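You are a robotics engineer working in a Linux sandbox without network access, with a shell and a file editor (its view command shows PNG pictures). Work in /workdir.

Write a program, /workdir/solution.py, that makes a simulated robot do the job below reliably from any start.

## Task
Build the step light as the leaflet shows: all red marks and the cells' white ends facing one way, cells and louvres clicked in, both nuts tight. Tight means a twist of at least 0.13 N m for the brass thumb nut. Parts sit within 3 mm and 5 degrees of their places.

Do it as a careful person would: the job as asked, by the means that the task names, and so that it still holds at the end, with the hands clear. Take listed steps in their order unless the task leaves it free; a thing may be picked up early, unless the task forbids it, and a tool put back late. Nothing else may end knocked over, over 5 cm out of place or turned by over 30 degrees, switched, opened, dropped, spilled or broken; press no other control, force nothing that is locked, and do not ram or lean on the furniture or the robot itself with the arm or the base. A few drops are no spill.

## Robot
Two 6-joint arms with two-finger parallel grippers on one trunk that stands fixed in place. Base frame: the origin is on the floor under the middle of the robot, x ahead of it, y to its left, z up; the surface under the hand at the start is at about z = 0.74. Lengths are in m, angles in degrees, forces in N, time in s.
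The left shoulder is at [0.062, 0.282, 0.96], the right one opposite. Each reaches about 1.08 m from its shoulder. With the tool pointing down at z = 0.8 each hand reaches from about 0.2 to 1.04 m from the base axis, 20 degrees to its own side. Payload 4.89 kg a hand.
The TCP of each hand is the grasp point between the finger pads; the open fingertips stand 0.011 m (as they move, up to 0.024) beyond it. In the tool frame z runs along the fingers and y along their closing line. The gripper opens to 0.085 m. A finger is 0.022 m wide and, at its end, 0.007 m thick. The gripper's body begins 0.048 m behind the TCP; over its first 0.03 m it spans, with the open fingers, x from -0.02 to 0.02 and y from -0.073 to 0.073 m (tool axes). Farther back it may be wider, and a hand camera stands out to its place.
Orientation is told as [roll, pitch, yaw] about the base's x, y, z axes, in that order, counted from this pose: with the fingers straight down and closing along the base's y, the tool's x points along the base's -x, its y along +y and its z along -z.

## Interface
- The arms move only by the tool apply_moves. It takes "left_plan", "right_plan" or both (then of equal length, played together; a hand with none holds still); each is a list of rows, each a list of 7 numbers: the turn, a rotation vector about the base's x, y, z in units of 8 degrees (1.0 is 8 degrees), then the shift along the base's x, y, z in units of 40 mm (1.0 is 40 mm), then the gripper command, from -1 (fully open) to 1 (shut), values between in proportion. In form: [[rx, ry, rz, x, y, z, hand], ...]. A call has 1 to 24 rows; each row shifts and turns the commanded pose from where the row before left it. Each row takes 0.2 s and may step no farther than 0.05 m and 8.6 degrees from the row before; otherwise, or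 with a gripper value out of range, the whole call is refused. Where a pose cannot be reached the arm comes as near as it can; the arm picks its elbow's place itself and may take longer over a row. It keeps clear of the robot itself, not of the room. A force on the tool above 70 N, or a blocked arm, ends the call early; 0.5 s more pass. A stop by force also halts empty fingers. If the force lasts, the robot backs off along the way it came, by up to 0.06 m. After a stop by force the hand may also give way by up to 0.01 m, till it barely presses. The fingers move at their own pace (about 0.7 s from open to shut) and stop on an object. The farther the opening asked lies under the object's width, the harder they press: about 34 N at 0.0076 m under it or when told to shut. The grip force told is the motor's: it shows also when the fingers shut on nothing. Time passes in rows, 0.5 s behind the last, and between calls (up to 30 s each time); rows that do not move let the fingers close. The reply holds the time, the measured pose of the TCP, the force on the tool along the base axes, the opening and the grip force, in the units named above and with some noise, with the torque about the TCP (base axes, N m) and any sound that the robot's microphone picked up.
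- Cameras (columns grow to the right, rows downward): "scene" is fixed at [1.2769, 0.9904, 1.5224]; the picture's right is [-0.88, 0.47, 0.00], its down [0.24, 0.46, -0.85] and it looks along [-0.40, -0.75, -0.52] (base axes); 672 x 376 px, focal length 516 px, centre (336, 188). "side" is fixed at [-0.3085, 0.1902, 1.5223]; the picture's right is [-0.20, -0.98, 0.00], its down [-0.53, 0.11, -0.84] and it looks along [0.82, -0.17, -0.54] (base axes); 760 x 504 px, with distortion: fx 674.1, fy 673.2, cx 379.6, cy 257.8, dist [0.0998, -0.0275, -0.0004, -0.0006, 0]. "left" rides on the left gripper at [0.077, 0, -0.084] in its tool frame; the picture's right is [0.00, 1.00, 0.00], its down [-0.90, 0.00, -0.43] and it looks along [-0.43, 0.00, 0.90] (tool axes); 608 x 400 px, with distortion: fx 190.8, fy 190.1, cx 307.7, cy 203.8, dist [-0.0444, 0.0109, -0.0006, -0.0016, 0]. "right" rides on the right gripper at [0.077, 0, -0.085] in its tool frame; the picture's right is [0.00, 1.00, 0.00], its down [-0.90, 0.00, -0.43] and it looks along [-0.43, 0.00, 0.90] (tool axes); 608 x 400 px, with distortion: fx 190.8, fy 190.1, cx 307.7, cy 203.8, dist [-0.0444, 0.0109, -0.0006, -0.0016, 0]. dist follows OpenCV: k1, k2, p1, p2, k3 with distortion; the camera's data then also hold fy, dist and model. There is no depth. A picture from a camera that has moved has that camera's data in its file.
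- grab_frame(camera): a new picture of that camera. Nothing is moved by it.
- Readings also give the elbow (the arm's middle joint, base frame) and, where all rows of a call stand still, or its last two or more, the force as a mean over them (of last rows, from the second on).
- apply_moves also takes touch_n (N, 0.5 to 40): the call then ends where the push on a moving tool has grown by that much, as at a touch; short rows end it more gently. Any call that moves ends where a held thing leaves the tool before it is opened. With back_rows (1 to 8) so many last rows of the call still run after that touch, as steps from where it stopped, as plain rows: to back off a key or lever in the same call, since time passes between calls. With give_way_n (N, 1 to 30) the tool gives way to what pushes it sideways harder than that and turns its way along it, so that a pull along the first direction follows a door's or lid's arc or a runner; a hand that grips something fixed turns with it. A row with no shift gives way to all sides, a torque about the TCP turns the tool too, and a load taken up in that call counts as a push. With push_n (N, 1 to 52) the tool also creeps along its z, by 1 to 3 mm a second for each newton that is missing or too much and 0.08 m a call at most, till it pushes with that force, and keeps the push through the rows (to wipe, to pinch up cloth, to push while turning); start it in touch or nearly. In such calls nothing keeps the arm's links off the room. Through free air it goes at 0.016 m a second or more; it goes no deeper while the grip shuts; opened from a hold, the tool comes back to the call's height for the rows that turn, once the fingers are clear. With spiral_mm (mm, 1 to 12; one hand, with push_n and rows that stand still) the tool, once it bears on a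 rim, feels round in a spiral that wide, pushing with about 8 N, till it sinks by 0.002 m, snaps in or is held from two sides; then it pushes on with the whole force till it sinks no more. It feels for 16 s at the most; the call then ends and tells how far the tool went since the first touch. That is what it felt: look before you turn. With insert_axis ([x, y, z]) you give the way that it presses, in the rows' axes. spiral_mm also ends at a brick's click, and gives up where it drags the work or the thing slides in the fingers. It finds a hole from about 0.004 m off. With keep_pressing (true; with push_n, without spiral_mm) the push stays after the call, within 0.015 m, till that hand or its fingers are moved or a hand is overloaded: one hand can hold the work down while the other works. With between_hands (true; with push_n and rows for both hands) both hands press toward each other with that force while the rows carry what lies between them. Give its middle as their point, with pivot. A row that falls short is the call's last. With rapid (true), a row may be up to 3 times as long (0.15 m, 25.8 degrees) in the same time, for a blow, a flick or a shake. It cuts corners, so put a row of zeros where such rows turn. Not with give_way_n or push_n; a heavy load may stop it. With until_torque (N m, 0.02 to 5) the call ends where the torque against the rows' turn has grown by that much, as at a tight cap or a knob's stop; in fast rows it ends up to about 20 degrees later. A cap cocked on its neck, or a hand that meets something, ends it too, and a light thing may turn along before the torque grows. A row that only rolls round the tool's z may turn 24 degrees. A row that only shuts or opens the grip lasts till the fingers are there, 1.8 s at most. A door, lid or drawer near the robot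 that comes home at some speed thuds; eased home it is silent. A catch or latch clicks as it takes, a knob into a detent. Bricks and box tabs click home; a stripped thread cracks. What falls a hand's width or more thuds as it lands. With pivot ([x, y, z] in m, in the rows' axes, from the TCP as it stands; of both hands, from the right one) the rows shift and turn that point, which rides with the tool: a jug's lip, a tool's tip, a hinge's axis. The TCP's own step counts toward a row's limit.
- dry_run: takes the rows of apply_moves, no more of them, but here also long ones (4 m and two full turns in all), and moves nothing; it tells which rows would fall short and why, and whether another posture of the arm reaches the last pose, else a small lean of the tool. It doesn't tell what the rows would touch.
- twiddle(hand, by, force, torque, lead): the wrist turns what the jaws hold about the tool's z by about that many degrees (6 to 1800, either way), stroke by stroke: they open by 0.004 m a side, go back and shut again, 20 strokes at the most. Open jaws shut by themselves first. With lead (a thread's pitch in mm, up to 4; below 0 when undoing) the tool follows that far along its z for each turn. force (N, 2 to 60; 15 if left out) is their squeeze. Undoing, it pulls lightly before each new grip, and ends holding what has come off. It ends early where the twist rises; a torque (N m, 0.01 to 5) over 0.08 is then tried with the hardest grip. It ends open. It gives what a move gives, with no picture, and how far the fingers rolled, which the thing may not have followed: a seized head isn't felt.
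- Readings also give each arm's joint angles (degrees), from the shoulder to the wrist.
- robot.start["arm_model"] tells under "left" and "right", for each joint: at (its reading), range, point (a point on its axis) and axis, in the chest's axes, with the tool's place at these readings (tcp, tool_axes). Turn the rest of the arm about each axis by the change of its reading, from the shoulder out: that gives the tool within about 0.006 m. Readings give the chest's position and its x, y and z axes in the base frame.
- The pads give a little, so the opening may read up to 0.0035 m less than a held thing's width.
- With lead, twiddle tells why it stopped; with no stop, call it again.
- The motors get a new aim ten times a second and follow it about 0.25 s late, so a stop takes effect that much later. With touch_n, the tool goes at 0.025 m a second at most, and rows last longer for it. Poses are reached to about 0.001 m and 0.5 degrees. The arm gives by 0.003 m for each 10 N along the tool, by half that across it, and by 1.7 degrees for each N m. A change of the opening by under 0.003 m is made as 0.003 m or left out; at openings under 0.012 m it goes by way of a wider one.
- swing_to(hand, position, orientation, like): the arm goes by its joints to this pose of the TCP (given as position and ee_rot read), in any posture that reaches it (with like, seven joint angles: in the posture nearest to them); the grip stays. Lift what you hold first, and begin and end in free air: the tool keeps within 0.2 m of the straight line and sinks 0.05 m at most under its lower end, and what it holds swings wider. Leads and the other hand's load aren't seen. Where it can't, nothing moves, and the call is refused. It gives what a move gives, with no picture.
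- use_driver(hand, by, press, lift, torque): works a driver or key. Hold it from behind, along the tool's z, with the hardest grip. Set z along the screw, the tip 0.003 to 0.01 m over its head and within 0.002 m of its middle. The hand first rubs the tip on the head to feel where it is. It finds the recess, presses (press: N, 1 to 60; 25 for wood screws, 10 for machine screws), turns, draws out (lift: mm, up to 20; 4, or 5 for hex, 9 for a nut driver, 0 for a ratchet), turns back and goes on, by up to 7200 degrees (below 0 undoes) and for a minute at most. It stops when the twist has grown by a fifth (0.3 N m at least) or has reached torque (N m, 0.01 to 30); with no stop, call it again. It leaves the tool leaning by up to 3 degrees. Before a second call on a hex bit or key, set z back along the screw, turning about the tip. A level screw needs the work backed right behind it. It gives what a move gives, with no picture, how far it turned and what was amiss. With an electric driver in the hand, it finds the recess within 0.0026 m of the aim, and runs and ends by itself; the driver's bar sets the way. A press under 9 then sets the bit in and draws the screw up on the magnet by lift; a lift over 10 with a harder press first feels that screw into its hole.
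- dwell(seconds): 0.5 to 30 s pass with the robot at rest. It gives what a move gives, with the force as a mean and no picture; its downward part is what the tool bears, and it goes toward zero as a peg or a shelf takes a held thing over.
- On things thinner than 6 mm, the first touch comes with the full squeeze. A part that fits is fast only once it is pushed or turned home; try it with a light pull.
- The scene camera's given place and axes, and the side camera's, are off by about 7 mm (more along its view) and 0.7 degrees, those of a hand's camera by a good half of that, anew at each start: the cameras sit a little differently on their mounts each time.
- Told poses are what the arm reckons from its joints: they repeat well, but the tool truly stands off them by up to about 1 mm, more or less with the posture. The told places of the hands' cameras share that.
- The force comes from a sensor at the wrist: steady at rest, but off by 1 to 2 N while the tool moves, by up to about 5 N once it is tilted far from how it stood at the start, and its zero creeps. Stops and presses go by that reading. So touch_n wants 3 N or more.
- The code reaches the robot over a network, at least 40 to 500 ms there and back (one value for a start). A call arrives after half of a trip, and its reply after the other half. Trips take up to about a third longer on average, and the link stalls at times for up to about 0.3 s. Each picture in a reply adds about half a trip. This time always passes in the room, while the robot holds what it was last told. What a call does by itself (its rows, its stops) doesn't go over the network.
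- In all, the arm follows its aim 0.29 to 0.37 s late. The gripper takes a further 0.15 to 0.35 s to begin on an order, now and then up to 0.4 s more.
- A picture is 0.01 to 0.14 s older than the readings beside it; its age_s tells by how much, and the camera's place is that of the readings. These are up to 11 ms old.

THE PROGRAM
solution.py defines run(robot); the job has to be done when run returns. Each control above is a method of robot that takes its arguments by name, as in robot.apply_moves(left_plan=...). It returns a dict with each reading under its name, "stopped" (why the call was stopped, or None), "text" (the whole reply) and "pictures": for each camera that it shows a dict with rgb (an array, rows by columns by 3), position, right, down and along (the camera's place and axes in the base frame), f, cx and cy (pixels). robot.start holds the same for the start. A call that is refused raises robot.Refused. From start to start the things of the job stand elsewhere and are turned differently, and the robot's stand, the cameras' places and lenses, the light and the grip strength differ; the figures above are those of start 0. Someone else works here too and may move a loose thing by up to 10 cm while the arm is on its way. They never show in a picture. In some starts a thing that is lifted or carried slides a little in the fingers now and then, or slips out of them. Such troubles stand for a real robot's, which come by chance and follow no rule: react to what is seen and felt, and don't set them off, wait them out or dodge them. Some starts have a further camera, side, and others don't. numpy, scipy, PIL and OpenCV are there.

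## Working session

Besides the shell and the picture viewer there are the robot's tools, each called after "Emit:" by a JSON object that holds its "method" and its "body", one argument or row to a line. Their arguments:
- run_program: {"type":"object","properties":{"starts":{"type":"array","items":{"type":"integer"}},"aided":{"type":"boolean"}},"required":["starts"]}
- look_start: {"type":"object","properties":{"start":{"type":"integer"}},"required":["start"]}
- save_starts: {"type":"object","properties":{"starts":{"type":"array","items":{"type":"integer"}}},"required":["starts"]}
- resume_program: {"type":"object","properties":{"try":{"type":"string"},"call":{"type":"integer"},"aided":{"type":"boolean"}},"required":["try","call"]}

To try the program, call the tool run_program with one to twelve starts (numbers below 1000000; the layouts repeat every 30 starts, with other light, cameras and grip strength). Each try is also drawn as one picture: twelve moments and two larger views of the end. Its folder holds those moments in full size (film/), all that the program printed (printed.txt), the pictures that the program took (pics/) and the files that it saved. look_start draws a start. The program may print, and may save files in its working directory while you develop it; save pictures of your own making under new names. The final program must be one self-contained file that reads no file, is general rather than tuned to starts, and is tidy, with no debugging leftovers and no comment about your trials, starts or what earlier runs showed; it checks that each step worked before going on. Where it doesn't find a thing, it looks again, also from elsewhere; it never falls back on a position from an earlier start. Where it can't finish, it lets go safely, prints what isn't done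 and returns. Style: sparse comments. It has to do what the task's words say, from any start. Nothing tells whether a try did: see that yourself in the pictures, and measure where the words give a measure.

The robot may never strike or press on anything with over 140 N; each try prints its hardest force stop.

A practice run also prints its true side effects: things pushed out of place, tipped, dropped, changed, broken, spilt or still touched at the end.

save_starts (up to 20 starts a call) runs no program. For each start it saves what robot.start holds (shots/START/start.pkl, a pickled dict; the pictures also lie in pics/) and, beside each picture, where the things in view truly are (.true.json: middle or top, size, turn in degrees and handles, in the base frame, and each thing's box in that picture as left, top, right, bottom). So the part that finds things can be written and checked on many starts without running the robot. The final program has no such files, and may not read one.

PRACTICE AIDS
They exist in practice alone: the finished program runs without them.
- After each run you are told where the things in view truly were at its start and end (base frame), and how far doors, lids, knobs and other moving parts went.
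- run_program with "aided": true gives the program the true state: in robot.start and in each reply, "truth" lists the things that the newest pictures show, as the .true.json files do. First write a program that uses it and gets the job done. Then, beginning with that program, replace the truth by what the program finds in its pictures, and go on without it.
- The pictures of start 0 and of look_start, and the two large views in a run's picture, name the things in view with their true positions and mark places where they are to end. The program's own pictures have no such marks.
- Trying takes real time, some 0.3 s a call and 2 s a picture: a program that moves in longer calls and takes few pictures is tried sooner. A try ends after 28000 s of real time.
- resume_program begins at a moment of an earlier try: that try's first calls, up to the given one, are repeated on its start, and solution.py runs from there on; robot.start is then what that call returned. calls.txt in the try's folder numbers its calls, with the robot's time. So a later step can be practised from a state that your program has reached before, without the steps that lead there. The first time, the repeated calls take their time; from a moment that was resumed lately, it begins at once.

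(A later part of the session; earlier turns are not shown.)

```bash
cd /workdir && ls && wc -l src/*.py && ps aux | grep -i memlog | head
```

```text
base.py
build.py
cam.py
core.py
devlog.py
dv.py
ed.py
geo.py
m1.py
m2.py
memlog.sh
mock.py
mont.py
pics
runs
shots
slides.py
slips.py
solution.py
src
start0
stats.py
survey_dev.py
t1.py
t2.py
t3.py
t4.py
t5.py
t6.py
t7.py
tmp
tr.sh
x1.py
x2.py
x3.py
x4.py
x5.py
x6.py
xdrop.py
xdry.py
xf.py
xflip.py
xl.py
xr.py
xs.py
xsp.py
  121 src/10_base.py
  207 src/20_arm.py
  130 src/30_shot.py
  244 src/40_parts.py
  233 src/50_see.py
  186 src/60_table.py
   99 src/70_plan.py
  544 src/80_job.py
 1764 total
agent     1289  0.0  0.0   4320  2668 ?        S    01:04   0:00 grep -i memlog
agent    26373  0.0  0.1   5392  4200 ?        S    Dec24   0:01 /bin/bash ./memlog.sh
```

```bash
cd /workdir && cat src/80_job.py
```

```text
class Builder:
    def __init__(self, robot):
        self.robot = robot
        self.hands = [Hand(robot, "left"), Hand(robot, "right")]
        self.table = Table()
        self.nudges = nudges()

    # Moving about

    def travel(self, hand, goal):
        for other in self.hands:
            if other is not hand:
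                self.park(other)
        self.go(hand, goal)

    def park(self, hand):
        if apart(hand.aim, hand.home) > 20:
            self.go(hand, hand.home)

    def go(self, hand, goal):
        """Rises, then goes to above the goal by a way that is clear; after a stop, by another."""
        start, goal = hand.raised(hand.aim), hand.raised(goal)
        relief = self.table.relief(margin=0)
        first, last = [shifted(T, *120 * hand.inward(T) + [0, 0, 30]) for T in (start, goal)]
        upright = levelled(start, start[2, 3] + 60)
        vias = [[], [upright], [first], [last], [first, last], [first, pose(520, 150 * hand.side, 950), last]]
        for via in vias[hand.balks % len(vias):] + vias:
            stops = [start, *via, goal]
            path = [hand.raised(T) for A, B in zip(stops, stops[1:]) for T in hand.line(A, B)]
            if all(hand.reaches(T) and relief.clear(np.vstack([hand.body(T, hand.opening), apply(T, hand.load_points())]))
                   for T in path):
                rise = hand.line(hand.aim, start, 25) if start[2, 3] > hand.aim[2, 3] + 2 else []
                return hand.glide(rise + path)
        raise Trouble(f"no clear way for the {hand.name} hand")

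    def views(self, hand, poses):
        """Pictures from those of the poses that can be reached."""
        shots, relief = [], self.table.relief(margin=8)
        for T in poses:
            T = hand.drawn_in(hand.raised(T))
            if T is not None and relief.clear(np.vstack([hand.body(T, hand.opening), apply(T, hand.load_points())])):
                self.travel(hand, T)
                shots.append(hand.look())
        return shots

    def nearest_hand(self, T):
        return min(self.hands, key=lambda hand: np.linalg.norm(hand.shoulder - T[:3, 3]))

    def viewpoints(self, hand, T, yaw, height, offsets, ahead=0):
        """Upright poses side by side over a place; if that is too far, the hand looks sideways from nearer by."""
        V = pose(*T[:2, 3], TABLE + height, yaw)
        if hand.drawn_in(V, 35) is not None:
            return [V @ pose(ahead, y) for y in offsets]
        heading = hand.posture(V)[2]
        V = pose(*T[:2, 3], TABLE + height + 20, heading + (90 if wrap(yaw - heading) > 0 else -90))
        return [V @ pose(ahead + x) for x in offsets]

    # Finding things

    def look_round(self, offset=0):
        shots = []
        for hand in self.hands[::-1]:
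            hand.asked = WIDE_OPEN
            y = hand.side * (230 + offset)
            shots += self.views(hand, [pose(520, y, 1060), pose(740, y, 1060), pose(850, y, 1060, pitch=-15)])
        return shots

    def discover(self, kind, count):
        """Finds the things of a kind in the overview, looking again from elsewhere if some are missing."""
        table = self.table
        for offset in (-130, 130, None):
            if kind is LEAFLET:
                found = search(LEAFLET, table.overview, (800, 0), 750, TABLE)
            else:
                found = table.sightings(kind, table.overview, TABLE + kind.lies_at)
            relief = table.relief(margin=5)
            found = [T for score, T in found if score > 0.68 and relief.clear(T[None, :3, 3])][:count]
            if len(found) == count:
                return [table.add(kind, T) for T in found]
            if offset:
                table.overview += self.look_round(offset)
        raise Trouble(f"not every {kind.name} was found")

    def survey(self):
        table = self.table
        table.overview = self.look_round()
        self.discover(LEAFLET, 1)
        table.housing, = self.discover(HOUSING, 1)
        cover, = self.discover(COVER, 1)
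        for hand in self.hands:
            self.tune(hand, [table.housing, cover])
        table.things.remove(cover)
        for shot in table.overview:
            shot.plan_view = None
        for kind in (COVER, CELL, BOARD, REFLECTOR, LENS, LOUVRE, NUT):
            self.discover(kind, sum(slot.kind is kind for slot in SLOTS))
        for rest, kinds in ((CELL_REST, [CELL]), (PLATE_REST, [BOARD, REFLECTOR, LENS])):
            poses = [thing.pose for thing in table.things if thing.kind in kinds]
            table.add(rest, pose(*np.mean(poses, axis=0)[:2, 3], TABLE, yaw_of(poses[0])))

    def tune(self, hand, things):
        """Calibrates a hand's camera on the housing or, failing that, on the cover."""
        for thing in things:
            G = min((thing.pose, thing.pose @ pose(yaw=180)), key=lambda T: abs(hand.posture(T)[1]))
            shots = self.views(hand, [G @ V for V in CALIBRATION_VIEWS])
            found = search(thing.kind, shots[:2], G[:2, 3], 130, TABLE, least=0.5) if len(shots) > 3 else []
            if found:
                calibrate(hand, thing, found[0][1], shots, self.table.beside(thing))
            if hand.calibrated:
                return

    def inspect(self, hand, thing, yaw):
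        """Measures a loose part from close above; one that may not lie flat, from two sides."""
        kind, T = thing.kind, thing.pose
        height = 95 + kind.size[2] / 2 + max(0, T[2, 3] - TABLE - 10)
        shots = self.views(hand, self.viewpoints(hand, T, yaw, height, (-40, 40) if thing.shaken else (0,)))
        found = self.table.measure(thing, shots) if shots else None
        if found is None:
            thing.lost = True
            raise Trouble(f"the {kind.name} is not where it was")
        if thing.shaken and kind.part.back:
            thing.kind = side_shown(kind.part, shots, found)
        thing.pose, thing.shaken = found, False
        change = untwist(inv(T) @ thing.pose)
        if thing.kind is not kind or np.linalg.norm(change[:3]) > 12 or np.linalg.norm(change[3:]) > 12:
            thing.lost = kind is not kind.part and not kind.long
            raise Trouble(f"the {kind.name} lies otherwise than expected")
        return shots

    def find_again(self, thing):
        """Looks for a part round where it was last, then wherever the whole table shows something like it."""
        table, part = self.table, thing.kind.part
        covered = thing is table.housing and table.top().kind is COVER
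        kinds, seat = ([COVER], table.top().pose) if covered else (part.aspects, np.eye(4))
        known = [(other.pose, other.kind) for other in table.all_of(part) if other is not thing and not other.lost]
        known += [(table.goal(slot), part) for slot in table.filled if slot.kind is part]
        new = lambda U: all(apart(U, K) > 11 or abs(U[2, 3] - K[2, 3]) > 11 for K, _ in known)

        def masked(shots):
            for shot in shots:
                shot.masked += known
            return shots

        def places():
            yield thing.pose, 0
            shots = masked(self.look_round())
            found = [f for kind in kinds for f in table.sightings(kind, shots, TABLE + 5) if new(f[1])]
            for _, U in sorted(found, key=lambda f: -f[0])[:4]:
                yield U, 60
            yield thing.pose, -70

        for T, turn in places():
            hand = self.nearest_hand(T)
            hand.asked = WIDE_OPEN
            shots = masked(self.views(hand, self.viewpoints(hand, T, hand.posture(T)[2] + turn, 170, (-55, 55), 30)))
            if len(shots) < 2:
                continue
            if thing is table.housing:
                found = [(score, part, U @ inv(seat)) for score, U in search(kinds[0], shots, T[:2, 3], 170, TABLE + seat[2, 3], clutter=0.5)]
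            else:
                fits = [(kind, fit_askew(kind, U, shots, ())) for kind in kinds for _, U in search_askew(kind, shots, T[:2, 3], 170)]
                found = [(likeness(kind, shots, fit.pose, 0.5) * fit.support, kind, fit.pose) for kind, fit in fits if new(fit.pose)]
            score, kind, U = max(found, key=lambda f: f[0], default=(0, None, None))
            if score > 0.25:
                thing.kind, thing.pose = kind, kind.turned_like(U, thing.pose)
                thing.lost, thing.strayed, thing.shaken = False, True, thing is not table.housing
                return self.check_neighbours(thing, shots)
        raise Trouble(f"the {part.name} cannot be found")

    def find_lost(self, part):
        for thing in self.table.all_of(part):
            if thing.lost:
                self.find_again(thing)

    def check_neighbours(self, thing, shots):
        """Measures the long parts again that a fallen one may have knocked."""
        for other in self.table.things:
            if other.kind.long and other.kind.grips and other not in (thing, self.table.housing) and apart(other.pose, thing.pose) < 150:
                still = Fit(other.kind, other.pose, shots, ON_TABLE, self.table.beside(other))
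                if still.support < 0.7:
                    other.shaken = True
                    found = self.table.measure(other, shots)
                    other.pose = other.pose if found is None else found

    # Taking and putting down

    def pick(self, thing, way):
        hand, kind, grip = way.hand, thing.kind, way.grip
        hand.asked, hand.grip = way.opening, grip
        thing.pose = way.pose
        shots = self.inspect(hand, thing, yaw_of(way.pose @ way.hold))
        over = pose(z=kind.size[2] - grip.tips + 8) @ way.hold
        self.travel(hand, thing.pose @ over)
        blocked_early = hand.feel(thing.pose @ over, 6, 5)
        shots.append(hand.look())
        fit = Fit(kind, thing.pose, shots[-1:], ON_TABLE, self.table.beside(thing), sweep=(2, 2, 0, 0, 0, 2))
        if blocked_early or fit.support < 0.35 or apart(fit.pose, thing.pose) > 5:
            thing.lost = True
            raise Trouble(f"the {kind.name} is no longer under the hand")
        thing.pose = Fit(kind, fit.pose, shots, ON_TABLE, self.table.beside(thing)).pose
        G = thing.pose @ way.hold
        hand.aim = hand.at.copy()
        hand.feel(G, 6, 4, first=hand.line(hand.aim, thing.pose @ over, 4, 2))
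        early = hand.at[2, 3] - G[2, 3]
        if 1 < early < grip.leeway:
            hand.aim = hand.at.copy()
            hand.follow([shifted(hand.aim, z=fingertip(grip.width) - fingertip(way.opening) - 1)])
        if early < grip.leeway:
            hand.set_fingers(grip.width - 9)
        if not hand.holding():
            hand.set_fingers(way.opening)
            thing.lost = True
            thing.misses.append(G)
            raise Trouble(f"the fingers did not get the {kind.name}")
        hand.take(thing, thing.pose)

    def release(self, hand):
        thing, hand.load = hand.load, None
        thing.pose, thing.in_hand = hand.at @ thing.in_hand, None
        hand.set_fingers(hand.grip.width + 10)
        hand.glide(hand.line(hand.aim, hand.raised(hand.aim), 20))

    def set_down(self, hand, T):
        thing = hand.load
        G = T @ inv(thing.in_hand)
        self.travel(hand, G)
        if not hand.feel(shifted(G, z=8), 5, 5):
            hand.feel(shifted(G, z=-3), 5, 2)
        hand.ease()
        self.release(hand)
        thing.pose = levelled(thing.pose, T[2, 3])

    def way_on(self, slot, thing, T, reliefs):
        """The best way to take a part that lies at T into the slot or, if it has fallen over, to right it."""
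        kind = thing.kind
        ways = [way for hand in self.hands if hand.calibrated for way in ways_to_take(hand, thing, T, kind.grips[0], reliefs[0])]
        if kind is slot.kind:
            return best_way(ways, self.table.goal(slot), reliefs[1])
        if kind.long:
            return min(ways, key=lambda way: way.cost, default=None)
        if T[2, 3] > TABLE + 1.5:
            return None
        return best_way([way for way in ways if way.pose[:3, 0] @ T[:3, 0] > 0], T @ kind.tipped, reliefs[0])

    def tip(self, hand):
        """Sets the load down on an edge, so that it falls on to its next side."""
        thing, T = hand.load, hand.load.pose
        self.set_down(hand, T @ thing.kind.tipped)
        thing.pose, thing.lost, thing.misses = T, True, []

    def turn_over(self, giver):
        """Passes the load to the other hand, which takes it from behind and lays it down."""
        thing, taker = giver.load, next(hand for hand in self.hands if hand is not giver)
        G, H, P = meeting(giver, taker, self.table.relief())
        self.travel(giver, G)
        taker.grip = thing.kind.part.grips[0]
        taker.asked = taker.grip.width + 20
        self.go(taker, H @ pose(z=70))
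        if not taker.feel(H, 6, 5):
            taker.set_fingers(taker.grip.width - 9)
        passed = taker.holding()
        leaver = giver if passed else taker
        if passed:
            thing.kind, thing.strayed, giver.load = thing.kind.part, True, None
            taker.take(thing, P)
        leaver.set_fingers(leaver.grip.width + 20)
        leaver.glide(leaver.line(leaver.aim, leaver.aim @ pose(z=70), 15))
        self.put_back(taker if passed else giver)
        thing.lost, thing.misses = True, []

    def ways_to_move(self, thing, T, relief):
        ways = []
        for hand, grip in itertools.product(self.hands, thing.kind.grips):
            ways += sorted(ways_to_take(hand, thing, T, grip, relief, loosely=True), key=lambda way: way.cost)[:4]
        return [way for way in ways if way.cost < min(other.cost for other in ways) + 12]

    def relay(self, thing, will_do):
        """Moves a part to the nearest free place that will do; returns whether there is one."""
        relief = self.table.relief(thing)
        ways = self.ways_to_move(thing, thing.pose, relief)
        for T in self.table.free_places(thing) if ways else []:
            way = best_way(ways, shifted(T, z=12), relief)
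            if way and will_do(T):
                self.pick(thing, way)
                self.set_down(way.hand, T)
                return True
        return False

    def plan_slide(self, thing, will_do):
        """The shortest slide to well within where it will do, as the hand, its pose, the shift and the part's end."""
        T, size, relief, plans = thing.pose, thing.kind.size, self.table.relief(thing), []
        hands = sorted(self.hands, key=lambda hand: hand is not self.nearest_hand(T))
        for stops in self.table.slides(thing):
            first = next((k for k, (_, U) in enumerate(stops) if will_do(U)), None)
            if first is not None:
                plans.append((np.linalg.norm(stops[first][0]), *stops[first:first + 3][-1]))
        for (_, shift, U), hand in itertools.product(sorted(plans, key=lambda plan: plan[0]), hands):
            start = apply(T, [0, np.copysign(max(0, size[1] / 2 - 11), shift @ T[:3, 1]), size[2]])
            G = pressing_pose(hand, start, start + shift, relief)
            if G is not None:
                return hand, G, shift, U
        return None

    def slide(self, thing, will_do):
        """Draws a part with the fingertips to where it will do; returns whether there is such a place."""
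        plan = self.plan_slide(thing, will_do)
        if plan:
            hand = plan[0]
            hand.asked = WIDE_OPEN
            self.inspect(hand, thing, hand.posture(thing.pose)[2] + 1)
            plan = self.plan_slide(thing, will_do)
        if not plan:
            return False
        hand, G, shift, end = plan
        hand.asked, slope = 0, np.sin(np.radians(tilt_of(thing.pose)))
        self.travel(hand, G)
        if not hand.feel(shifted(G, z=6 + 14 * slope), 5, 5) and hand.feel(shifted(G, z=-5), 4, 1.5):
            pressed = shifted(hand.at, z=-2)
            hand.follow([pressed, pressed] + hand.line(pressed, shifted(pressed, *shift), 7), **({"push_n": 6} if slope > 0.05 else {}))
            hand.aim, thing.pose, thing.shaken = hand.at.copy(), end, slope > 0.05
        self.go(hand, hand.aim)
        hand.asked = WIDE_OPEN
        self.inspect(hand, thing, yaw_of(hand.aim))
        return True

    def fetch(self, slot):
        """Takes a part for the slot, having brought it within reach and righted it if need be; returns the hand."""
        table = self.table
        for _ in range(7):
            self.find_lost(slot.kind)
            reliefs = {thing: (table.relief(thing), table.relief(table.housing, thing)) for thing in table.all_of(slot.kind)}
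            options = [(self.way_on(slot, thing, thing.pose, reliefs[thing]), thing) for thing in reliefs]
            way, thing = min(options, key=lambda option: option[0].cost if option[0] else np.inf)
            if way:
                self.pick(thing, way)
                if thing.kind is slot.kind:
                    return way.hand
                (self.turn_over if thing.kind.long else self.tip)(way.hand)
                continue
            handy = lambda T: self.way_on(slot, thing, T, reliefs[thing])
            movable = lambda T: self.ways_to_move(thing, T, reliefs[thing][0])
            means = (self.slide, self.relay) if thing.on_rails() else (self.relay, self.slide)
            if not (any(move(thing, handy) for move in means) or self.slide(thing, movable)):
                thing.lost, thing.misses = True, []
                break
        raise Trouble(f"the {slot.kind.name} cannot be brought within reach")

    def make_workable(self):
        """Moves the housing if one of its slots is beyond the arms."""
        table = self.table
        relief = table.relief(*[thing for thing in table.things if thing.kind is not LEAFLET])
        by_plates = self.nearest_hand(table.all_of(PLATE_REST)[0].pose)

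        def workable(B, spare):
            return all(any(hand.calibrated and fits(hand, B @ slot.pose @ hold, slot.kind.grips[0].width, relief, spare)
                           for hand in ([by_plates] if slot.kind.lies_at > 8 else self.hands) for _, hold in holds(slot.kind.grips[0], 0))
                       for slot in SLOTS[len(table.filled):][::-1])

        if not workable(table.housing.pose, 14) and not self.relay(table.housing, lambda B: workable(B, 40)):
            raise Trouble("the housing cannot be brought within reach")

    # Building

    def sight(self, hand, slot):
        """Measures the assembly from both sides, and how the load sits in the fingers."""
        table, thing = self.table, hand.load
        G = slot.pose @ inv(thing.in_hand)
        lean, yaw = lean_and_yaw(G)
        facing = np.sign(G[0, 0])
        G = twist(np.r_[G[0, 3] if G[0, 3] * facing > 80 else 0, 0, G[2, 3], lean.clip(-8, 8)]) @ pose(yaw=yaw)
        aside = 82 if slot.kind.long else 60
        shots = []
        for back, y in ((0, aside), (30, aside + 25)):
            poses = [table.housing.pose @ shifted(G, -facing * back, s * y, 5) for s in (-1, 1)]
            shots += self.views(hand, sorted(poses, key=lambda T: apart(T, hand.aim)))
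            if shots:
                self.check_load(hand, shots[-2:])
            doubt = table.register(shots)
            if doubt < 0.3:
                return
        if doubt > 0.8:
            table.housing.lost = True
            raise Trouble("the housing is not where it was")

    def check_load(self, hand, shots):
        thing = hand.load
        kind = thing.kind
        if not hand.holding():
            raise Trouble(f"the {kind.name} has left the fingers")
        spread = (3, 0.5, 1, 0.3, 1.5, 0.4) if kind.long else (2, 0.4, 0.05, 0.05, 0.05, 0.4)
        found = [(Fit(kind, shot.tool @ thing.in_hand, [shot], spread, sweep=(3, 0, 0, 0, 0, 0)), shot) for shot in shots]
        fit, shot = found[-1] if found[-1][0].support > 0.8 * found[0][0].support else found[0]
        slip = untwist(inv(shot.tool @ thing.in_hand) @ fit.pose)
        least = max(0.4, 0.62 - 0.08 * thing.regrips) if kind in (LOUVRE, NUT) else 0.4
        if fit.support < least or (not kind.long and np.linalg.norm(slip[:3]) > 1.15 + 0.3 * thing.regrips):
            thing.regrips += 1
            raise Trouble(f"the {kind.name} has slid in the fingers")
        thing.in_hand = inv(shot.tool) @ fit.pose

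    def lower(self, hand, G, slot, searching):
        """Lowers the load into its slot, with the hand at G when it is seated; returns whether it went in."""
        upright = tilt_of(G) < 1.5
        gap = lambda: hand.at[2, 3] - G[2, 3]
        mark = lambda: G if upright else shifted(G, z=gap())
        down = lambda T, height: shifted(T, *(T[:3, 2] if upright else np.array([0, 0, 1])) * (height - gap()))
        self.travel(hand, G)
        hand.trim(mark())
        clicks = hand.clicks
        clicked = lambda: slot.clicks and hand.clicks > clicks
        if not hand.feel(down(hand.at, slot.mouth + 3), 8, 5):
            hand.aim = hand.at.copy()
            lined_up = hand.at @ pose(*np.round((inv(hand.at) @ mark())[:2, 3]))
            hand.feel(down(lined_up, -4), 8, 2, first=[lined_up])
        if slot.kind in (LOUVRE, NUT) and gap() > slot.mouth + 1.2:
            hand.ease()
            raise Trouble(f"the {slot.kind.name} meets its place askew")
        if slot.kind in (LOUVRE, NUT) and searching and gap() > slot.inside and not clicked():
            hand.feel_round(8)
            if gap() < slot.inside:
                self.table.housing.pose = shifted(self.table.housing.pose, *(hand.at - G)[:2, 3])
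        if not (clicked() or -2 < gap() < slot.inside):
            return False
        for force in (20, 32) if slot.clicks else ():
            hand.ease()
            hand.feel(down(hand.at, min(0, gap()) - 0.3 * force), force, 3)
            if clicked():
                break
        hand.ease()
        if slot.clicks and not clicked():
            raise Trouble(f"the {slot.kind.name} did not click in")
        return True

    def tighten(self, hand, G):
        """Runs the nut down and tightens it."""
        G, turns = shifted(G, *(hand.at - G)[:2, 3]), 0.0
        nut, hand.load = hand.load, None
        nut.pose, nut.in_hand = G @ nut.in_hand, None
        for _ in range(6):
            text = hand.twiddle(by=720, force=15, torque=NUT_TORQUE, lead=1.0)["text"]
            turns += float(re.search(r"fingers rolled: (-?[\d.]+)", text).group(1)) / 360
            if "rose to the torque" in text:
                break
            hand.glide(hand.line(hand.aim, shifted(G, z=max(0, THREAD - turns))))
        hand.glide(hand.line(hand.aim, hand.raised(hand.aim), 20))
        return "rose to the torque" in text and turns > 3

    def put_in(self, slot):
        """Fetches a part and puts it into the slot; returns the hand and the part."""
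        hand = self.fetch(slot)
        thing = hand.load
        for attempt in range(5):
            self.sight(hand, slot)
            G = self.table.goal(slot) @ next(self.nudges) @ inv(thing.in_hand)
            if self.lower(hand, G, slot, searching=attempt > 0):
                break
            hand.ease()
        else:
            raise Trouble(f"the {slot.kind.name} does not go in")
        if slot.kind is not NUT:
            self.release(hand)
        elif not self.tighten(hand, G):
            thing.lost = True
            raise Trouble("the nut does not tighten")
        return hand, thing

    def fill(self, slot):
        table = self.table
        self.find_lost(slot.kind)
        hand, thing = self.nearest_hand(table.housing.pose), table.all_of(slot.kind)[0]
        in_place = any(abs(untwist(inv(table.goal(slot)) @ T)).max() < 4 for T in slot.kind.turns(thing.pose))
        if not (slot.kind.long and in_place and thing.shaken and not thing.doubted):
            hand, thing = self.put_in(slot)
        above = min((table.housing.pose, table.housing.pose @ pose(yaw=180)), key=lambda T: abs(wrap(yaw_of(T) - yaw_of(hand.aim))))
        shots = self.views(hand, [above]) if slot.kind.long else []
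        shots = shots or [hand.look()]
        thing.doubted = not table.seated(slot, shots)
        if thing.doubted:
            thing.lost = table.housing.lost = True
            raise Trouble(f"the {slot.kind.name} is not seen in its place")
        table.things.remove(thing)
        table.filled.append(slot)
        if slot.kind.long:
            table.note_play(shots)

    def empty_hands(self):
        """Puts back what a hand still holds, or notes that it has fallen."""
        for hand in self.hands:
            thing = hand.load
            if thing:
                hand.set_fingers(hand.asked)
                if hand.holding():
                    self.put_back(hand)
                else:
                    thing.pose = levelled(hand.at @ thing.in_hand, TABLE)
                    hand.load, thing.in_hand, thing.lost = None, None, True
            if hand.raised(hand.aim)[2, 3] > hand.aim[2, 3] + 2:
                hand.glide(hand.line(hand.aim, hand.raised(hand.aim), 20))

    def put_back(self, hand):
        """Sets the load down where it lay or, if it had strayed there, on the bare table."""
        thing, relief = hand.load, self.table.relief()
        T = thing.pose
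        if thing.strayed:
            places = self.table.free_places(thing)
            T = next((U for U in places if fits(hand, shifted(U, z=12) @ inv(thing.in_hand), hand.grip.width + 10, relief)), T)
        self.set_down(hand, T)

    def persist(self, step, *arguments):
        """Tries a step several times, tidying up in between."""
        for attempt in range(14):
            try:
                self.empty_hands()
                if self.table.housing.lost:
                    self.find_again(self.table.housing)
                    self.make_workable()
                return step(*arguments)
            except (Trouble, self.robot.Refused) as trouble:
                print(f"{trouble}; trying again" if attempt < 13 else trouble)
        raise Trouble("giving up")

    def build(self):
        self.survey()
        self.persist(self.make_workable)
        for slot in SLOTS:
            self.nudges = nudges()
            self.persist(self.fill, slot)

    def finish(self):
        self.empty_hands()
        for hand in self.hands:
            self.park(hand)


def run(robot):
    builder = Builder(robot)
    for stage in (builder.build, builder.finish):
        try:
            stage()
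        except Exception as trouble:
            print(f"Stopped: {trouble}")
    missing = [slot.kind.name for slot in SLOTS if slot not in builder.table.filled]
    print("Not done: " + ", ".join(missing) if missing else "The step light is built.")
```

```bash
cd /workdir && cat src/10_base.py src/20_arm.py src/30_shot.py
```

```text
"""Builds the step light: cells, board, reflector, lens, cover, louvres and nuts.

Lengths are in mm and angles in degrees; poses are 4 x 4 matrices in the base frame.
A hand's frame has its origin at the TCP, z up along the fingers and the camera towards -x.
A part's frame has its origin in the middle of its underside and x towards its red mark.
"""
import copy
import functools
import itertools
import re

import cv2
import numpy as np
from scipy.spatial.transform import Rotation

TABLE = 740.0
HEADROOM = 72.0
WIDE_OPEN = 85.3
NUT_TORQUE = 0.18
THREAD = 5.6
FLIP = np.diag([-1.0, 1.0, -1.0])


class Trouble(Exception):
    """A step did not work."""


def pose(x=0.0, y=0.0, z=0.0, yaw=0.0, pitch=0.0, roll=0.0):
    T = np.eye(4)
    T[:3, :3] = Rotation.from_euler("xyz", [roll, pitch, yaw], degrees=True).as_matrix()
    T[:3, 3] = x, y, z
    return T


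def twist(v):
    """The pose of a shift v[:3] and a rotation vector v[3:]."""
    T = np.tile(np.eye(4), v.shape[:-1] + (1, 1))
    T[..., :3, :3] = Rotation.from_rotvec(v[..., 3:], degrees=True).as_matrix()
    T[..., :3, 3] = v[..., :3]
    return T


def untwist(T):
    return np.r_[T[:3, 3], Rotation.from_matrix(T[:3, :3]).as_rotvec(degrees=True)]


def frame(axes, origin):
    u, _, v = np.linalg.svd(np.array(axes, float).T)
    T = np.eye(4)
    T[:3, :3], T[:3, 3] = u @ v, origin
    return T


def inv(T):
    return np.linalg.inv(T)


def apply(T, points):
    return np.asarray(points, float) @ T[:3, :3].T + T[:3, 3]


def shifted(T, x=0.0, y=0.0, z=0.0):
    T = T.copy()
    T[:3, 3] += x, y, z
    return T


def wrap(angle):
    return (angle + 180.0) % 360.0 - 180.0


def lean_and_yaw(T):
    """Splits an orientation into a level rotation vector and the yaw that precedes it."""
    axis = np.cross([0.0, 0.0, 1.0], T[:3, 2])
    size = np.linalg.norm(axis)
    lean = axis / max(size, 1e-12) * np.degrees(np.arctan2(size, T[2, 2]))
    R = Rotation.from_rotvec(-lean, degrees=True).as_matrix() @ T[:3, :3]
    return lean, np.degrees(np.arctan2(R[1, 0], R[0, 0]))


def yaw_of(T):
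    return lean_and_yaw(T)[1]


def tilt_of(T):
    return np.linalg.norm(lean_and_yaw(T)[0])


def levelled(T, z):
    return pose(*T[:2, 3], z, yaw_of(T))


def apart(A, B):
    return np.linalg.norm(A[:2, 3] - B[:2, 3])


def box(x0, x1, y0, y1, z0, z1):
    return np.array([sorted((x0, x1)), sorted((y0, y1)), sorted((z0, z1))], float).T


def fingertip(opening):
    """How far the fingertips stand beyond the TCP."""
    return np.interp(opening, [0, 17, 34, 51, 60, 68, 77, 85.3], [24, 24.3, 23.1, 20.8, 18.9, 16.7, 13.9, 10.8])


def gripper_boxes(opening):
    tip, half = -fingertip(opening), opening / 2
    boxes = [box(-22, 22, -73, 73, 48, 78)]
    for s in (-1, 1):
        boxes += [box(-11, 11, s * half, s * (half + 7.5), tip, tip + 14),
                  box(-11, 11, s * half, s * (half + 14), tip + 14, tip + 38),
                  box(-20, 20, s * min(half, 12 + half / 2), s * (half + 28), tip + 38, 50)]
    return boxes


def circle(radius, z, count=8):
    angles = np.arange(count) * 2 * np.pi / count
    return np.c_[radius * np.cos(angles), radius * np.sin(angles), np.full(count, z)]


BOWL = np.vstack([circle(65, -15), circle(35, -55)])


def corners(b):
    return np.array(list(itertools.product(*b.T)))


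def marks(b, spacing):
    return [np.linspace(low, high, 1 + int(np.ceil((high - low) / spacing))) for low, high in b.T]


def lattice(b, spacing):
    return np.array(list(itertools.product(*marks(b, spacing))))


def diced(b, spacing):
    xs, ys, _ = marks(b, spacing)
    return [box(*x, *y, *b[:, 2]) for x in zip(xs, xs[1:]) for y in zip(ys, ys[1:])]


@functools.lru_cache(maxsize=None)
def hull(opening):
    """Points that fill the gripper, its camera and the wrist."""
    behind = [box(-98, -20, -20, 20, 66, 110), box(-42, 42, -42, 42, 78, 200)]
    return np.vstack([lattice(b, 12) for b in gripper_boxes(opening)] + [lattice(b, 20) for b in behind])


class Hand:
    """One arm: its reach, its moves and its camera."""

    SHOULDER_Z, UPPER_ARM, FOREARM, OFFSET, WRIST, TOOL = 960.0, 425.0, 392.0, 134.0, 100.0, 242.0
    STRETCH, ROLL_LIMIT = 812.0, 171.0

    def __init__(self, robot, name):
        self.robot, self.name = robot, name
        self.side = 1 if name == "left" else -1
        start = robot.start
        model = start["arm_model"][name]
        chest = frame(start["chest axes"], 1000 * np.array(start["chest position"]))
        self.shoulder = np.r_[apply(chest, 1000 * np.array(model["point"][0]))[:2], self.SHOULDER_Z]
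        self.home = pose(340, 470 * self.side, 1100)
        self.clicks = self.balks = 0
        self.note(start)
        self.aim = chest @ frame(FLIP @ model["tool_axes"], np.zeros(3))
        self.aim[:3, 3] = self.at[:3, 3]
        self.mount = inv(self.aim) @ camera_pose(start["pictures"][name])
        self.lens_fix = np.eye(4)
        self.calibrated = False
        self.asked = WIDE_OPEN
        self.load = self.grip = None

    def note(self, reply):
        roll, pitch, yaw = reply[self.name + "_ee_rot"]
        self.at = pose(*1000 * np.array(reply[self.name + "_position"]), yaw, pitch, roll)
        self.opening = 1000 * reply[self.name + "_gripper_width"]
        self.clicks += bool(re.search("heard:.*(snap|click)", reply["text"]))
        return reply

    def inward(self, T):
        """The level direction from a pose to the shoulder."""
        way = (self.shoulder - T[:3, 3]) * [1, 1, 0]
        return way / np.linalg.norm(way)

    def wrist_joints(self, T):
        """The arm's heading, the way from the wrist's first joint to its second, and the forearm's end."""
        wrist = T[:3, 3] + self.TOOL * T[:3, 2] - self.shoulder
        radius = max(np.hypot(*wrist[:2]), self.OFFSET)
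        heading = np.arctan2(wrist[1], wrist[0]) + self.side * np.arcsin(self.OFFSET / radius)
        normal = np.array([-np.sin(heading), np.cos(heading), 0.0])
        outward = np.cross(normal, T[:3, 2])
        outward /= np.linalg.norm(outward)
        first = wrist - self.WRIST * outward
        return heading, outward, first - normal * (first @ normal)

    def posture(self, T):
        """For a pose: how far the arm is stretched, the wrist's roll, and the arm's heading."""
        heading, outward, end = self.wrist_joints(T)
        roll = np.arctan2(-outward @ T[:3, 1], outward @ T[:3, 0])
        return np.linalg.norm(end), np.degrees(roll), np.degrees(heading)

    def reaches(self, T, spare=0.0):
        stretch, roll, _ = self.posture(T)
        return 170 < stretch < self.STRETCH - spare and abs(roll) < self.ROLL_LIMIT - spare and (T[2, 2] > 0.8 or not self.cramped(T))

    def cramped(self, T):
        """Whether a steep lean brings the hand against the forearm, or the wrist down to the table."""
        heading, _, end = self.wrist_joints(T)
        fold = self.side * (np.sin(heading) * T[0, 2] - np.cos(heading) * T[1, 2])
        return fold > 0.72 or self.SHOULDER_Z + end[2] < TABLE + 105

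    def body(self, T, opening):
        """Points of the hand and round the wrist and forearm, for a pose within reach."""
        heading, outward, end = self.wrist_joints(T)
        stretch = np.linalg.norm(end)
        bend = np.arccos(min(1, (self.UPPER_ARM ** 2 + stretch ** 2 - self.FOREARM ** 2) / (2 * self.UPPER_ARM * stretch)))
        rise = np.arcsin(end[2] / stretch) + bend
        elbow = self.UPPER_ARM * np.array([np.cos(rise) * np.cos(heading), np.cos(rise) * np.sin(heading), np.sin(rise)])
        wrist = T[:3, 3] + self.TOOL * T[:3, 2]
        middles = np.vstack([wrist, wrist - self.WRIST * outward, self.shoulder + np.linspace(end, elbow, 5)])
        return np.vstack([apply(T, hull(round(opening))), (middles[:, None] + BOWL).reshape(-1, 3)])

    def line(self, start, goal, step=36.0, turn=7.5):
        """Poses along a straight line; the yaw goes the way that the wrist allows."""
        ends = []
        for T in (start, goal):
            lean, yaw = lean_and_yaw(T)
            _, roll, heading = self.posture(T)
            ends.append(np.r_[T[:3, 3], lean @ pose(yaw=yaw)[:3, :3], heading + roll + wrap(yaw - heading - roll)])
        change = ends[1] - ends[0]
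        angle = np.hypot(np.linalg.norm(change[3:6]), change[6])
        rows = int(np.ceil(max(np.linalg.norm(change[:3]) / step, angle / turn, 1e-6)))
        pace = np.ones(1) if rows == 1 else np.r_[0.5, np.ones(rows - 1), 0.5]
        between = ends[0] + np.outer(np.cumsum(pace) / pace.sum(), change)
        return [pose(*v[:3], yaw=v[6]) @ twist(np.r_[0, 0, 0, v[3:6]]) for v in between]

    def follow(self, poses, **options):
        """Plays the poses as rows; returns why it was stopped, if it was."""
        grip = float(np.clip(1 - 2 * self.asked / WIDE_OPEN, -1, 1))
        for first in range(0, len(poses), 24):
            chain = [self.aim] + poses[first:first + 24]
            rows = []
            for A, B in zip(chain, chain[1:]):
                turn = Rotation.from_matrix(B[:3, :3] @ A[:3, :3].T).as_rotvec(degrees=True)
                rows.append([*map(float, turn / 8), *map(float, (B[:3, 3] - A[:3, 3]) / 40), grip])
            reply = self.note(self.robot.apply_moves(**{self.name + "_plan": rows}, **options))
            self.aim = chain[-1]
            if reply["stopped"] or "out of reach" in reply["text"]:
                self.aim = self.at.copy()
                if self.load and "left the tool" in reply["text"]:
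                    raise Trouble(f"the {self.load.kind.name} has slipped out of the fingers")
                return reply["stopped"] or "out of reach"
        return None

    def glide(self, poses):
        """Moves through free air and comes to rest."""
        stop = self.follow(poses + poses[-1:] * 2)
        self.aim = self.at.copy()
        self.balks = self.balks + 1 if stop else 0
        if stop:
            raise Trouble(f"the {self.name} hand was stopped: {stop}")

    def feel(self, goal, force, step, first=()):
        """Moves towards the goal until it pushes with the force; returns whether it came to that."""
        start = first[-1] if first else self.aim
        return bool(self.follow([*first, *self.line(start, goal, step, 2.0)], touch_n=force))

    def feel_round(self, force):
        """Searches for the hole on a small spiral, then pushes with the force."""
        self.aim = self.at.copy()
        self.follow([self.aim] * 2, push_n=force, spiral_mm=2.0)
        self.aim = self.at.copy()

    def ease(self):
        """Takes the push off."""
        self.follow([self.at.copy()] * 2)

    def set_fingers(self, opening):
        self.asked = opening
        self.follow([self.aim] * 2)

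    def holding(self):
        return -5 < self.opening - self.grip.width < 2.5

    def take(self, thing, T):
        """Notes that the fingers have shut on a thing that lay at T; they centre it and square it."""
        seen = inv(self.at) @ T
        lean, yaw = lean_and_yaw(seen)
        thing.in_hand = pose(seen[0, 3], 0, seen[2, 3], pitch=lean[1]) @ pose(yaw=90 * round(yaw / 90))
        self.load = thing

    def raised(self, T):
        """The pose, lifted until hand and load pass over the parts on the table."""
        low = apply(T, np.vstack([hull(round(min(self.opening, self.asked))), self.load_points()]))[:, 2].min()
        return shifted(T, z=max(0, TABLE + HEADROOM - low))

    def load_points(self):
        return apply(self.load.in_hand, lattice(self.load.kind.boxes[0], 25)) if self.load else np.zeros((0, 3))

    def drawn_in(self, T, limit=220):
        """The pose, drawn towards the shoulder until it is within reach."""
        for by in range(0, limit, 5):
            U = shifted(T, *by * self.inward(T))
            if self.reaches(U, 3):
                return U
        return None

    def trim(self, goal):
        """Lines the hand's axis up with the goal. Steps come in whole mm, so the rest is made on a slant."""
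        rise = 14
        for _ in range(3):
            miss = untwist(inv(self.at) @ goal)
            if np.hypot(*miss[:2]) < 0.25 and abs(miss[3:]).max() < 0.33:
                return
            turned = self.at @ twist(np.r_[0, 0, 0, np.round(2 * miss[3:]) / 2])
            x, y = (inv(turned) @ goal)[:2, 3]
            lean = twist(np.r_[0, 0, 0, np.round(2 * np.degrees([y - round(y), round(x) - x]) / rise) / 2, 0])
            above = turned @ pose(round(x), round(y), rise)
            below = above @ lean @ pose(z=-rise)
            self.aim = self.at.copy()
            self.glide(self.line(self.aim, turned) + [above, above @ lean, below, below @ inv(lean)])

    def twiddle(self, **options):
        reply = self.note(self.robot.twiddle(hand=self.name, **options))
        self.aim, self.asked = self.at.copy(), self.opening
        return reply

    def look(self):
        return Shot(self.robot.grab_frame(camera=self.name)["pictures"][self.name], self)


PLAN_FOCAL, PLAN_HALF = 190.0, 380


def camera_pose(picture):
    return frame([picture["right"], picture["down"], picture["along"]], 1000 * np.array(picture["position"]))


def blocked(eye, points, solids, slack=1.0):
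    """Which of the points lie behind one of the solids, each a pose and its boxes."""
    hidden = np.zeros(len(points), bool)
    for T, boxes in solids:
        back = inv(T)
        start = apply(back, eye)
        rays = (apply(back, points) - start).astype(np.float32)
        stop = 1 - slack / np.linalg.norm(rays, axis=1)
        slope = 1 / np.where(rays == 0, np.float32(1e-9), rays).T
        for low, high in boxes:
            a = (low - start).astype(np.float32)[:, None] * slope
            b = (high - start).astype(np.float32)[:, None] * slope
            enter, leave = np.minimum(a, b).max(0), np.maximum(a, b).min(0)
            hidden |= (enter < leave) & (enter < stop) & (leave > 0)
    return hidden


def grown(boxes, by):
    return [b + np.outer([-1, 1], by) for b in boxes]


class Shot:
    """A picture of a hand's camera, with its colours taken relative to the table's wood."""

    def __init__(self, picture, hand):
        self.hand, self.opening = hand, hand.opening
        self.tool = camera_pose(picture) @ inv(hand.mount)
        self.tool[:3, 3] = hand.at[:3, 3]
        self.focal = np.array([picture["f"], picture.get("fy", picture["f"])])
        self.centre = np.array([picture["cx"], picture["cy"]]) - 0.5
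        self.dist = picture.get("dist", np.zeros(5))
        rgb = picture["rgb"].astype(np.float32)
        logs = np.log(cv2.GaussianBlur(rgb, (0, 0), 0.7) + 5)
        tone = np.dstack([logs[..., 0] - logs[..., 1], logs[..., 2] - logs[..., 1], logs.mean(2)])
        warmth = tone[..., 0] - tone[..., 1]
        wood = (warmth > 0.35) & (tone[..., 0] > 0.03) & (tone[..., 2] > 3.7)
        usual = np.median(tone[wood], axis=0) if wood.sum() > 500 else np.float32([0.2, -0.33, 4.7])
        local = usual
        for blur in (16, 7):
            wood = (abs(tone - local) < [0.05, 0.09, 0.7]).all(2) & (abs(tone - usual) < [0.07, 0.13, 1.0]).all(2)
            sums = np.dstack([tone * wood[..., None], wood]).astype(np.float32)
            sums = cv2.resize(sums, None, fx=0.25, fy=0.25, interpolation=cv2.INTER_AREA)
            sums = cv2.resize(cv2.GaussianBlur(sums, (0, 0), blur), tone.shape[1::-1])
            local = (sums[..., :3] + 0.03 * local) / (sums[..., 3:] + 0.03)
        self.tone = (tone - local).astype(np.float32)
        gain = np.exp([0.2 - usual[0], 0.0, -0.33 - usual[1]]) * 120 / np.exp(usual[2])
        self.rgb = rgb * gain.astype(np.float32)
        self.masked = [(self.tool @ hand.load.in_hand, hand.load.kind)] if hand.load else []
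        self.plan_view = None

    @property
    def camera(self):
        return self.tool @ self.hand.mount @ self.hand.lens_fix

    def project(self, points, camera=None):
        q = apply(inv(self.camera if camera is None else camera), points)
        x, y = np.clip(q[:, :2].T / np.maximum(q[:, 2], 1e-3), -2.5, 2.5)
        k1, k2, p1, p2, k3 = self.dist
        r2 = x * x + y * y
        bulge = 1 + r2 * (k1 + r2 * (k2 + r2 * k3))
        u = x * bulge + 2 * p1 * x * y + p2 * (r2 + 2 * x * x)
        v = y * bulge + p1 * (r2 + 2 * y * y) + 2 * p2 * x * y
        return np.c_[u, v] * self.focal + self.centre

    def sees(self, points, solids=(), margin=2.0):
        pixels = self.project(points)
        rows, columns = self.rgb.shape[:2]
        inside = (pixels > 4).all(1) & (pixels < [columns - 5, rows - 50]).all(1)
        own = (self.tool, grown(gripper_boxes(self.opening), margin))
        inside[inside] = ~blocked(self.camera[:3, 3], points[inside], [own, *solids])
        return inside

    def materials(self):
        """The picture redrawn as from straight above: a map for each material, and one of what is seen."""
        if self.plan_view is None:
            hidden = np.zeros(self.rgb.shape[:2], np.uint8)
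            for T, boxes in [(self.tool, gripper_boxes(self.opening))] + [(U, kind.boxes) for U, kind in self.masked]:
                for b in grown(boxes, 3):
                    cv2.fillConvexPoly(hidden, cv2.convexHull(self.project(apply(T, corners(b))).astype(np.int32)), 1)
            hidden[[0, 1, -2, -1]] = hidden[:, [0, 1, -2, -1]] = hidden[-55:] = 1
            lens = np.array([[self.focal[0], 0, self.centre[0]], [0, self.focal[1], self.centre[1]], [0, 0, 1]])
            upright = np.array([[PLAN_FOCAL, 0, PLAN_HALF], [0, PLAN_FOCAL, PLAN_HALF], [0, 0, 1.0]])
            turn = np.diag([1.0, -1.0, -1.0]) @ self.camera[:3, :3]
            size = (2 * PLAN_HALF + 1,) * 2
            pixels = np.dstack(cv2.initUndistortRectifyMap(lens, np.array(self.dist), turn, upright, size, cv2.CV_32F))
            pixels = np.nan_to_num(pixels).clip(-9, 9999)
            seen = 1 - sample(hidden, pixels, cv2.INTER_NEAREST).astype(np.float32)
            seen[[0, -1]] = seen[:, [0, -1]] = 0
            maps = dict(materials_of(sample(self.tone, pixels)), seen=1.0)
            self.plan_view = {name: (255 * m * seen).astype(np.uint8) for name, m in maps.items()}
        return self.plan_view

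    def plan_index(self, x, y, z):
        eye = self.camera[:3, 3]
        scale = np.float32(PLAN_FOCAL / np.maximum(eye[2] - z, 20))
        column = ((x - np.float32(eye[0])) * scale + (PLAN_HALF + 0.5)).astype(np.int32).clip(0, 2 * PLAN_HALF)
        row = ((np.float32(eye[1]) - y) * scale + (PLAN_HALF + 0.5)).astype(np.int32).clip(0, 2 * PLAN_HALF)
        return row * (2 * PLAN_HALF + 1) + column


def ramp(value, zero, one):
    return np.clip((value - zero) / (one - zero), 0, 1)


def materials_of(tone):
    red, blue, light = np.moveaxis(tone, -1, 0)
    wood = ramp(abs(red), 0.13, 0.06) * ramp(abs(blue), 0.2, 0.1)
    grey = ramp(abs(red + 0.18), 0.2, 0.1) * ramp(abs(blue - 0.29), 0.22, 0.11)
    return dict(wood=wood * ramp(light, -1.1, -0.7), grey=grey,
                white=grey * ramp(light, -0.25, 0.1),
                paper=ramp(abs(red + 0.15), 0.14, 0.08) * ramp(blue, 0.08, 0.16) * ramp(light, -0.6, -0.25),
                black=ramp(light, 0.1, -0.35) * ramp(blue, 0.03, 0.17) * ramp(red, -0.5, -0.35),
                green=ramp(red, -0.22, -0.38) * ramp(blue, 0.32, 0.2),
                blue=ramp(red, -0.22, -0.36) * ramp(blue, 0.3, 0.42),
                red=ramp(red, 0.03, 0.25) * ramp(blue, -0.05, 0.08),
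                brass=ramp(blue, -0.15, -0.35) * ramp(abs(red - 0.05), 0.3, 0.2))


def sample(image, pixels, how=cv2.INTER_LINEAR):
    pixels = pixels.astype(np.float32)
    return cv2.remap(image, pixels[..., 0], pixels[..., 1], how, borderMode=cv2.BORDER_REPLICATE)
```

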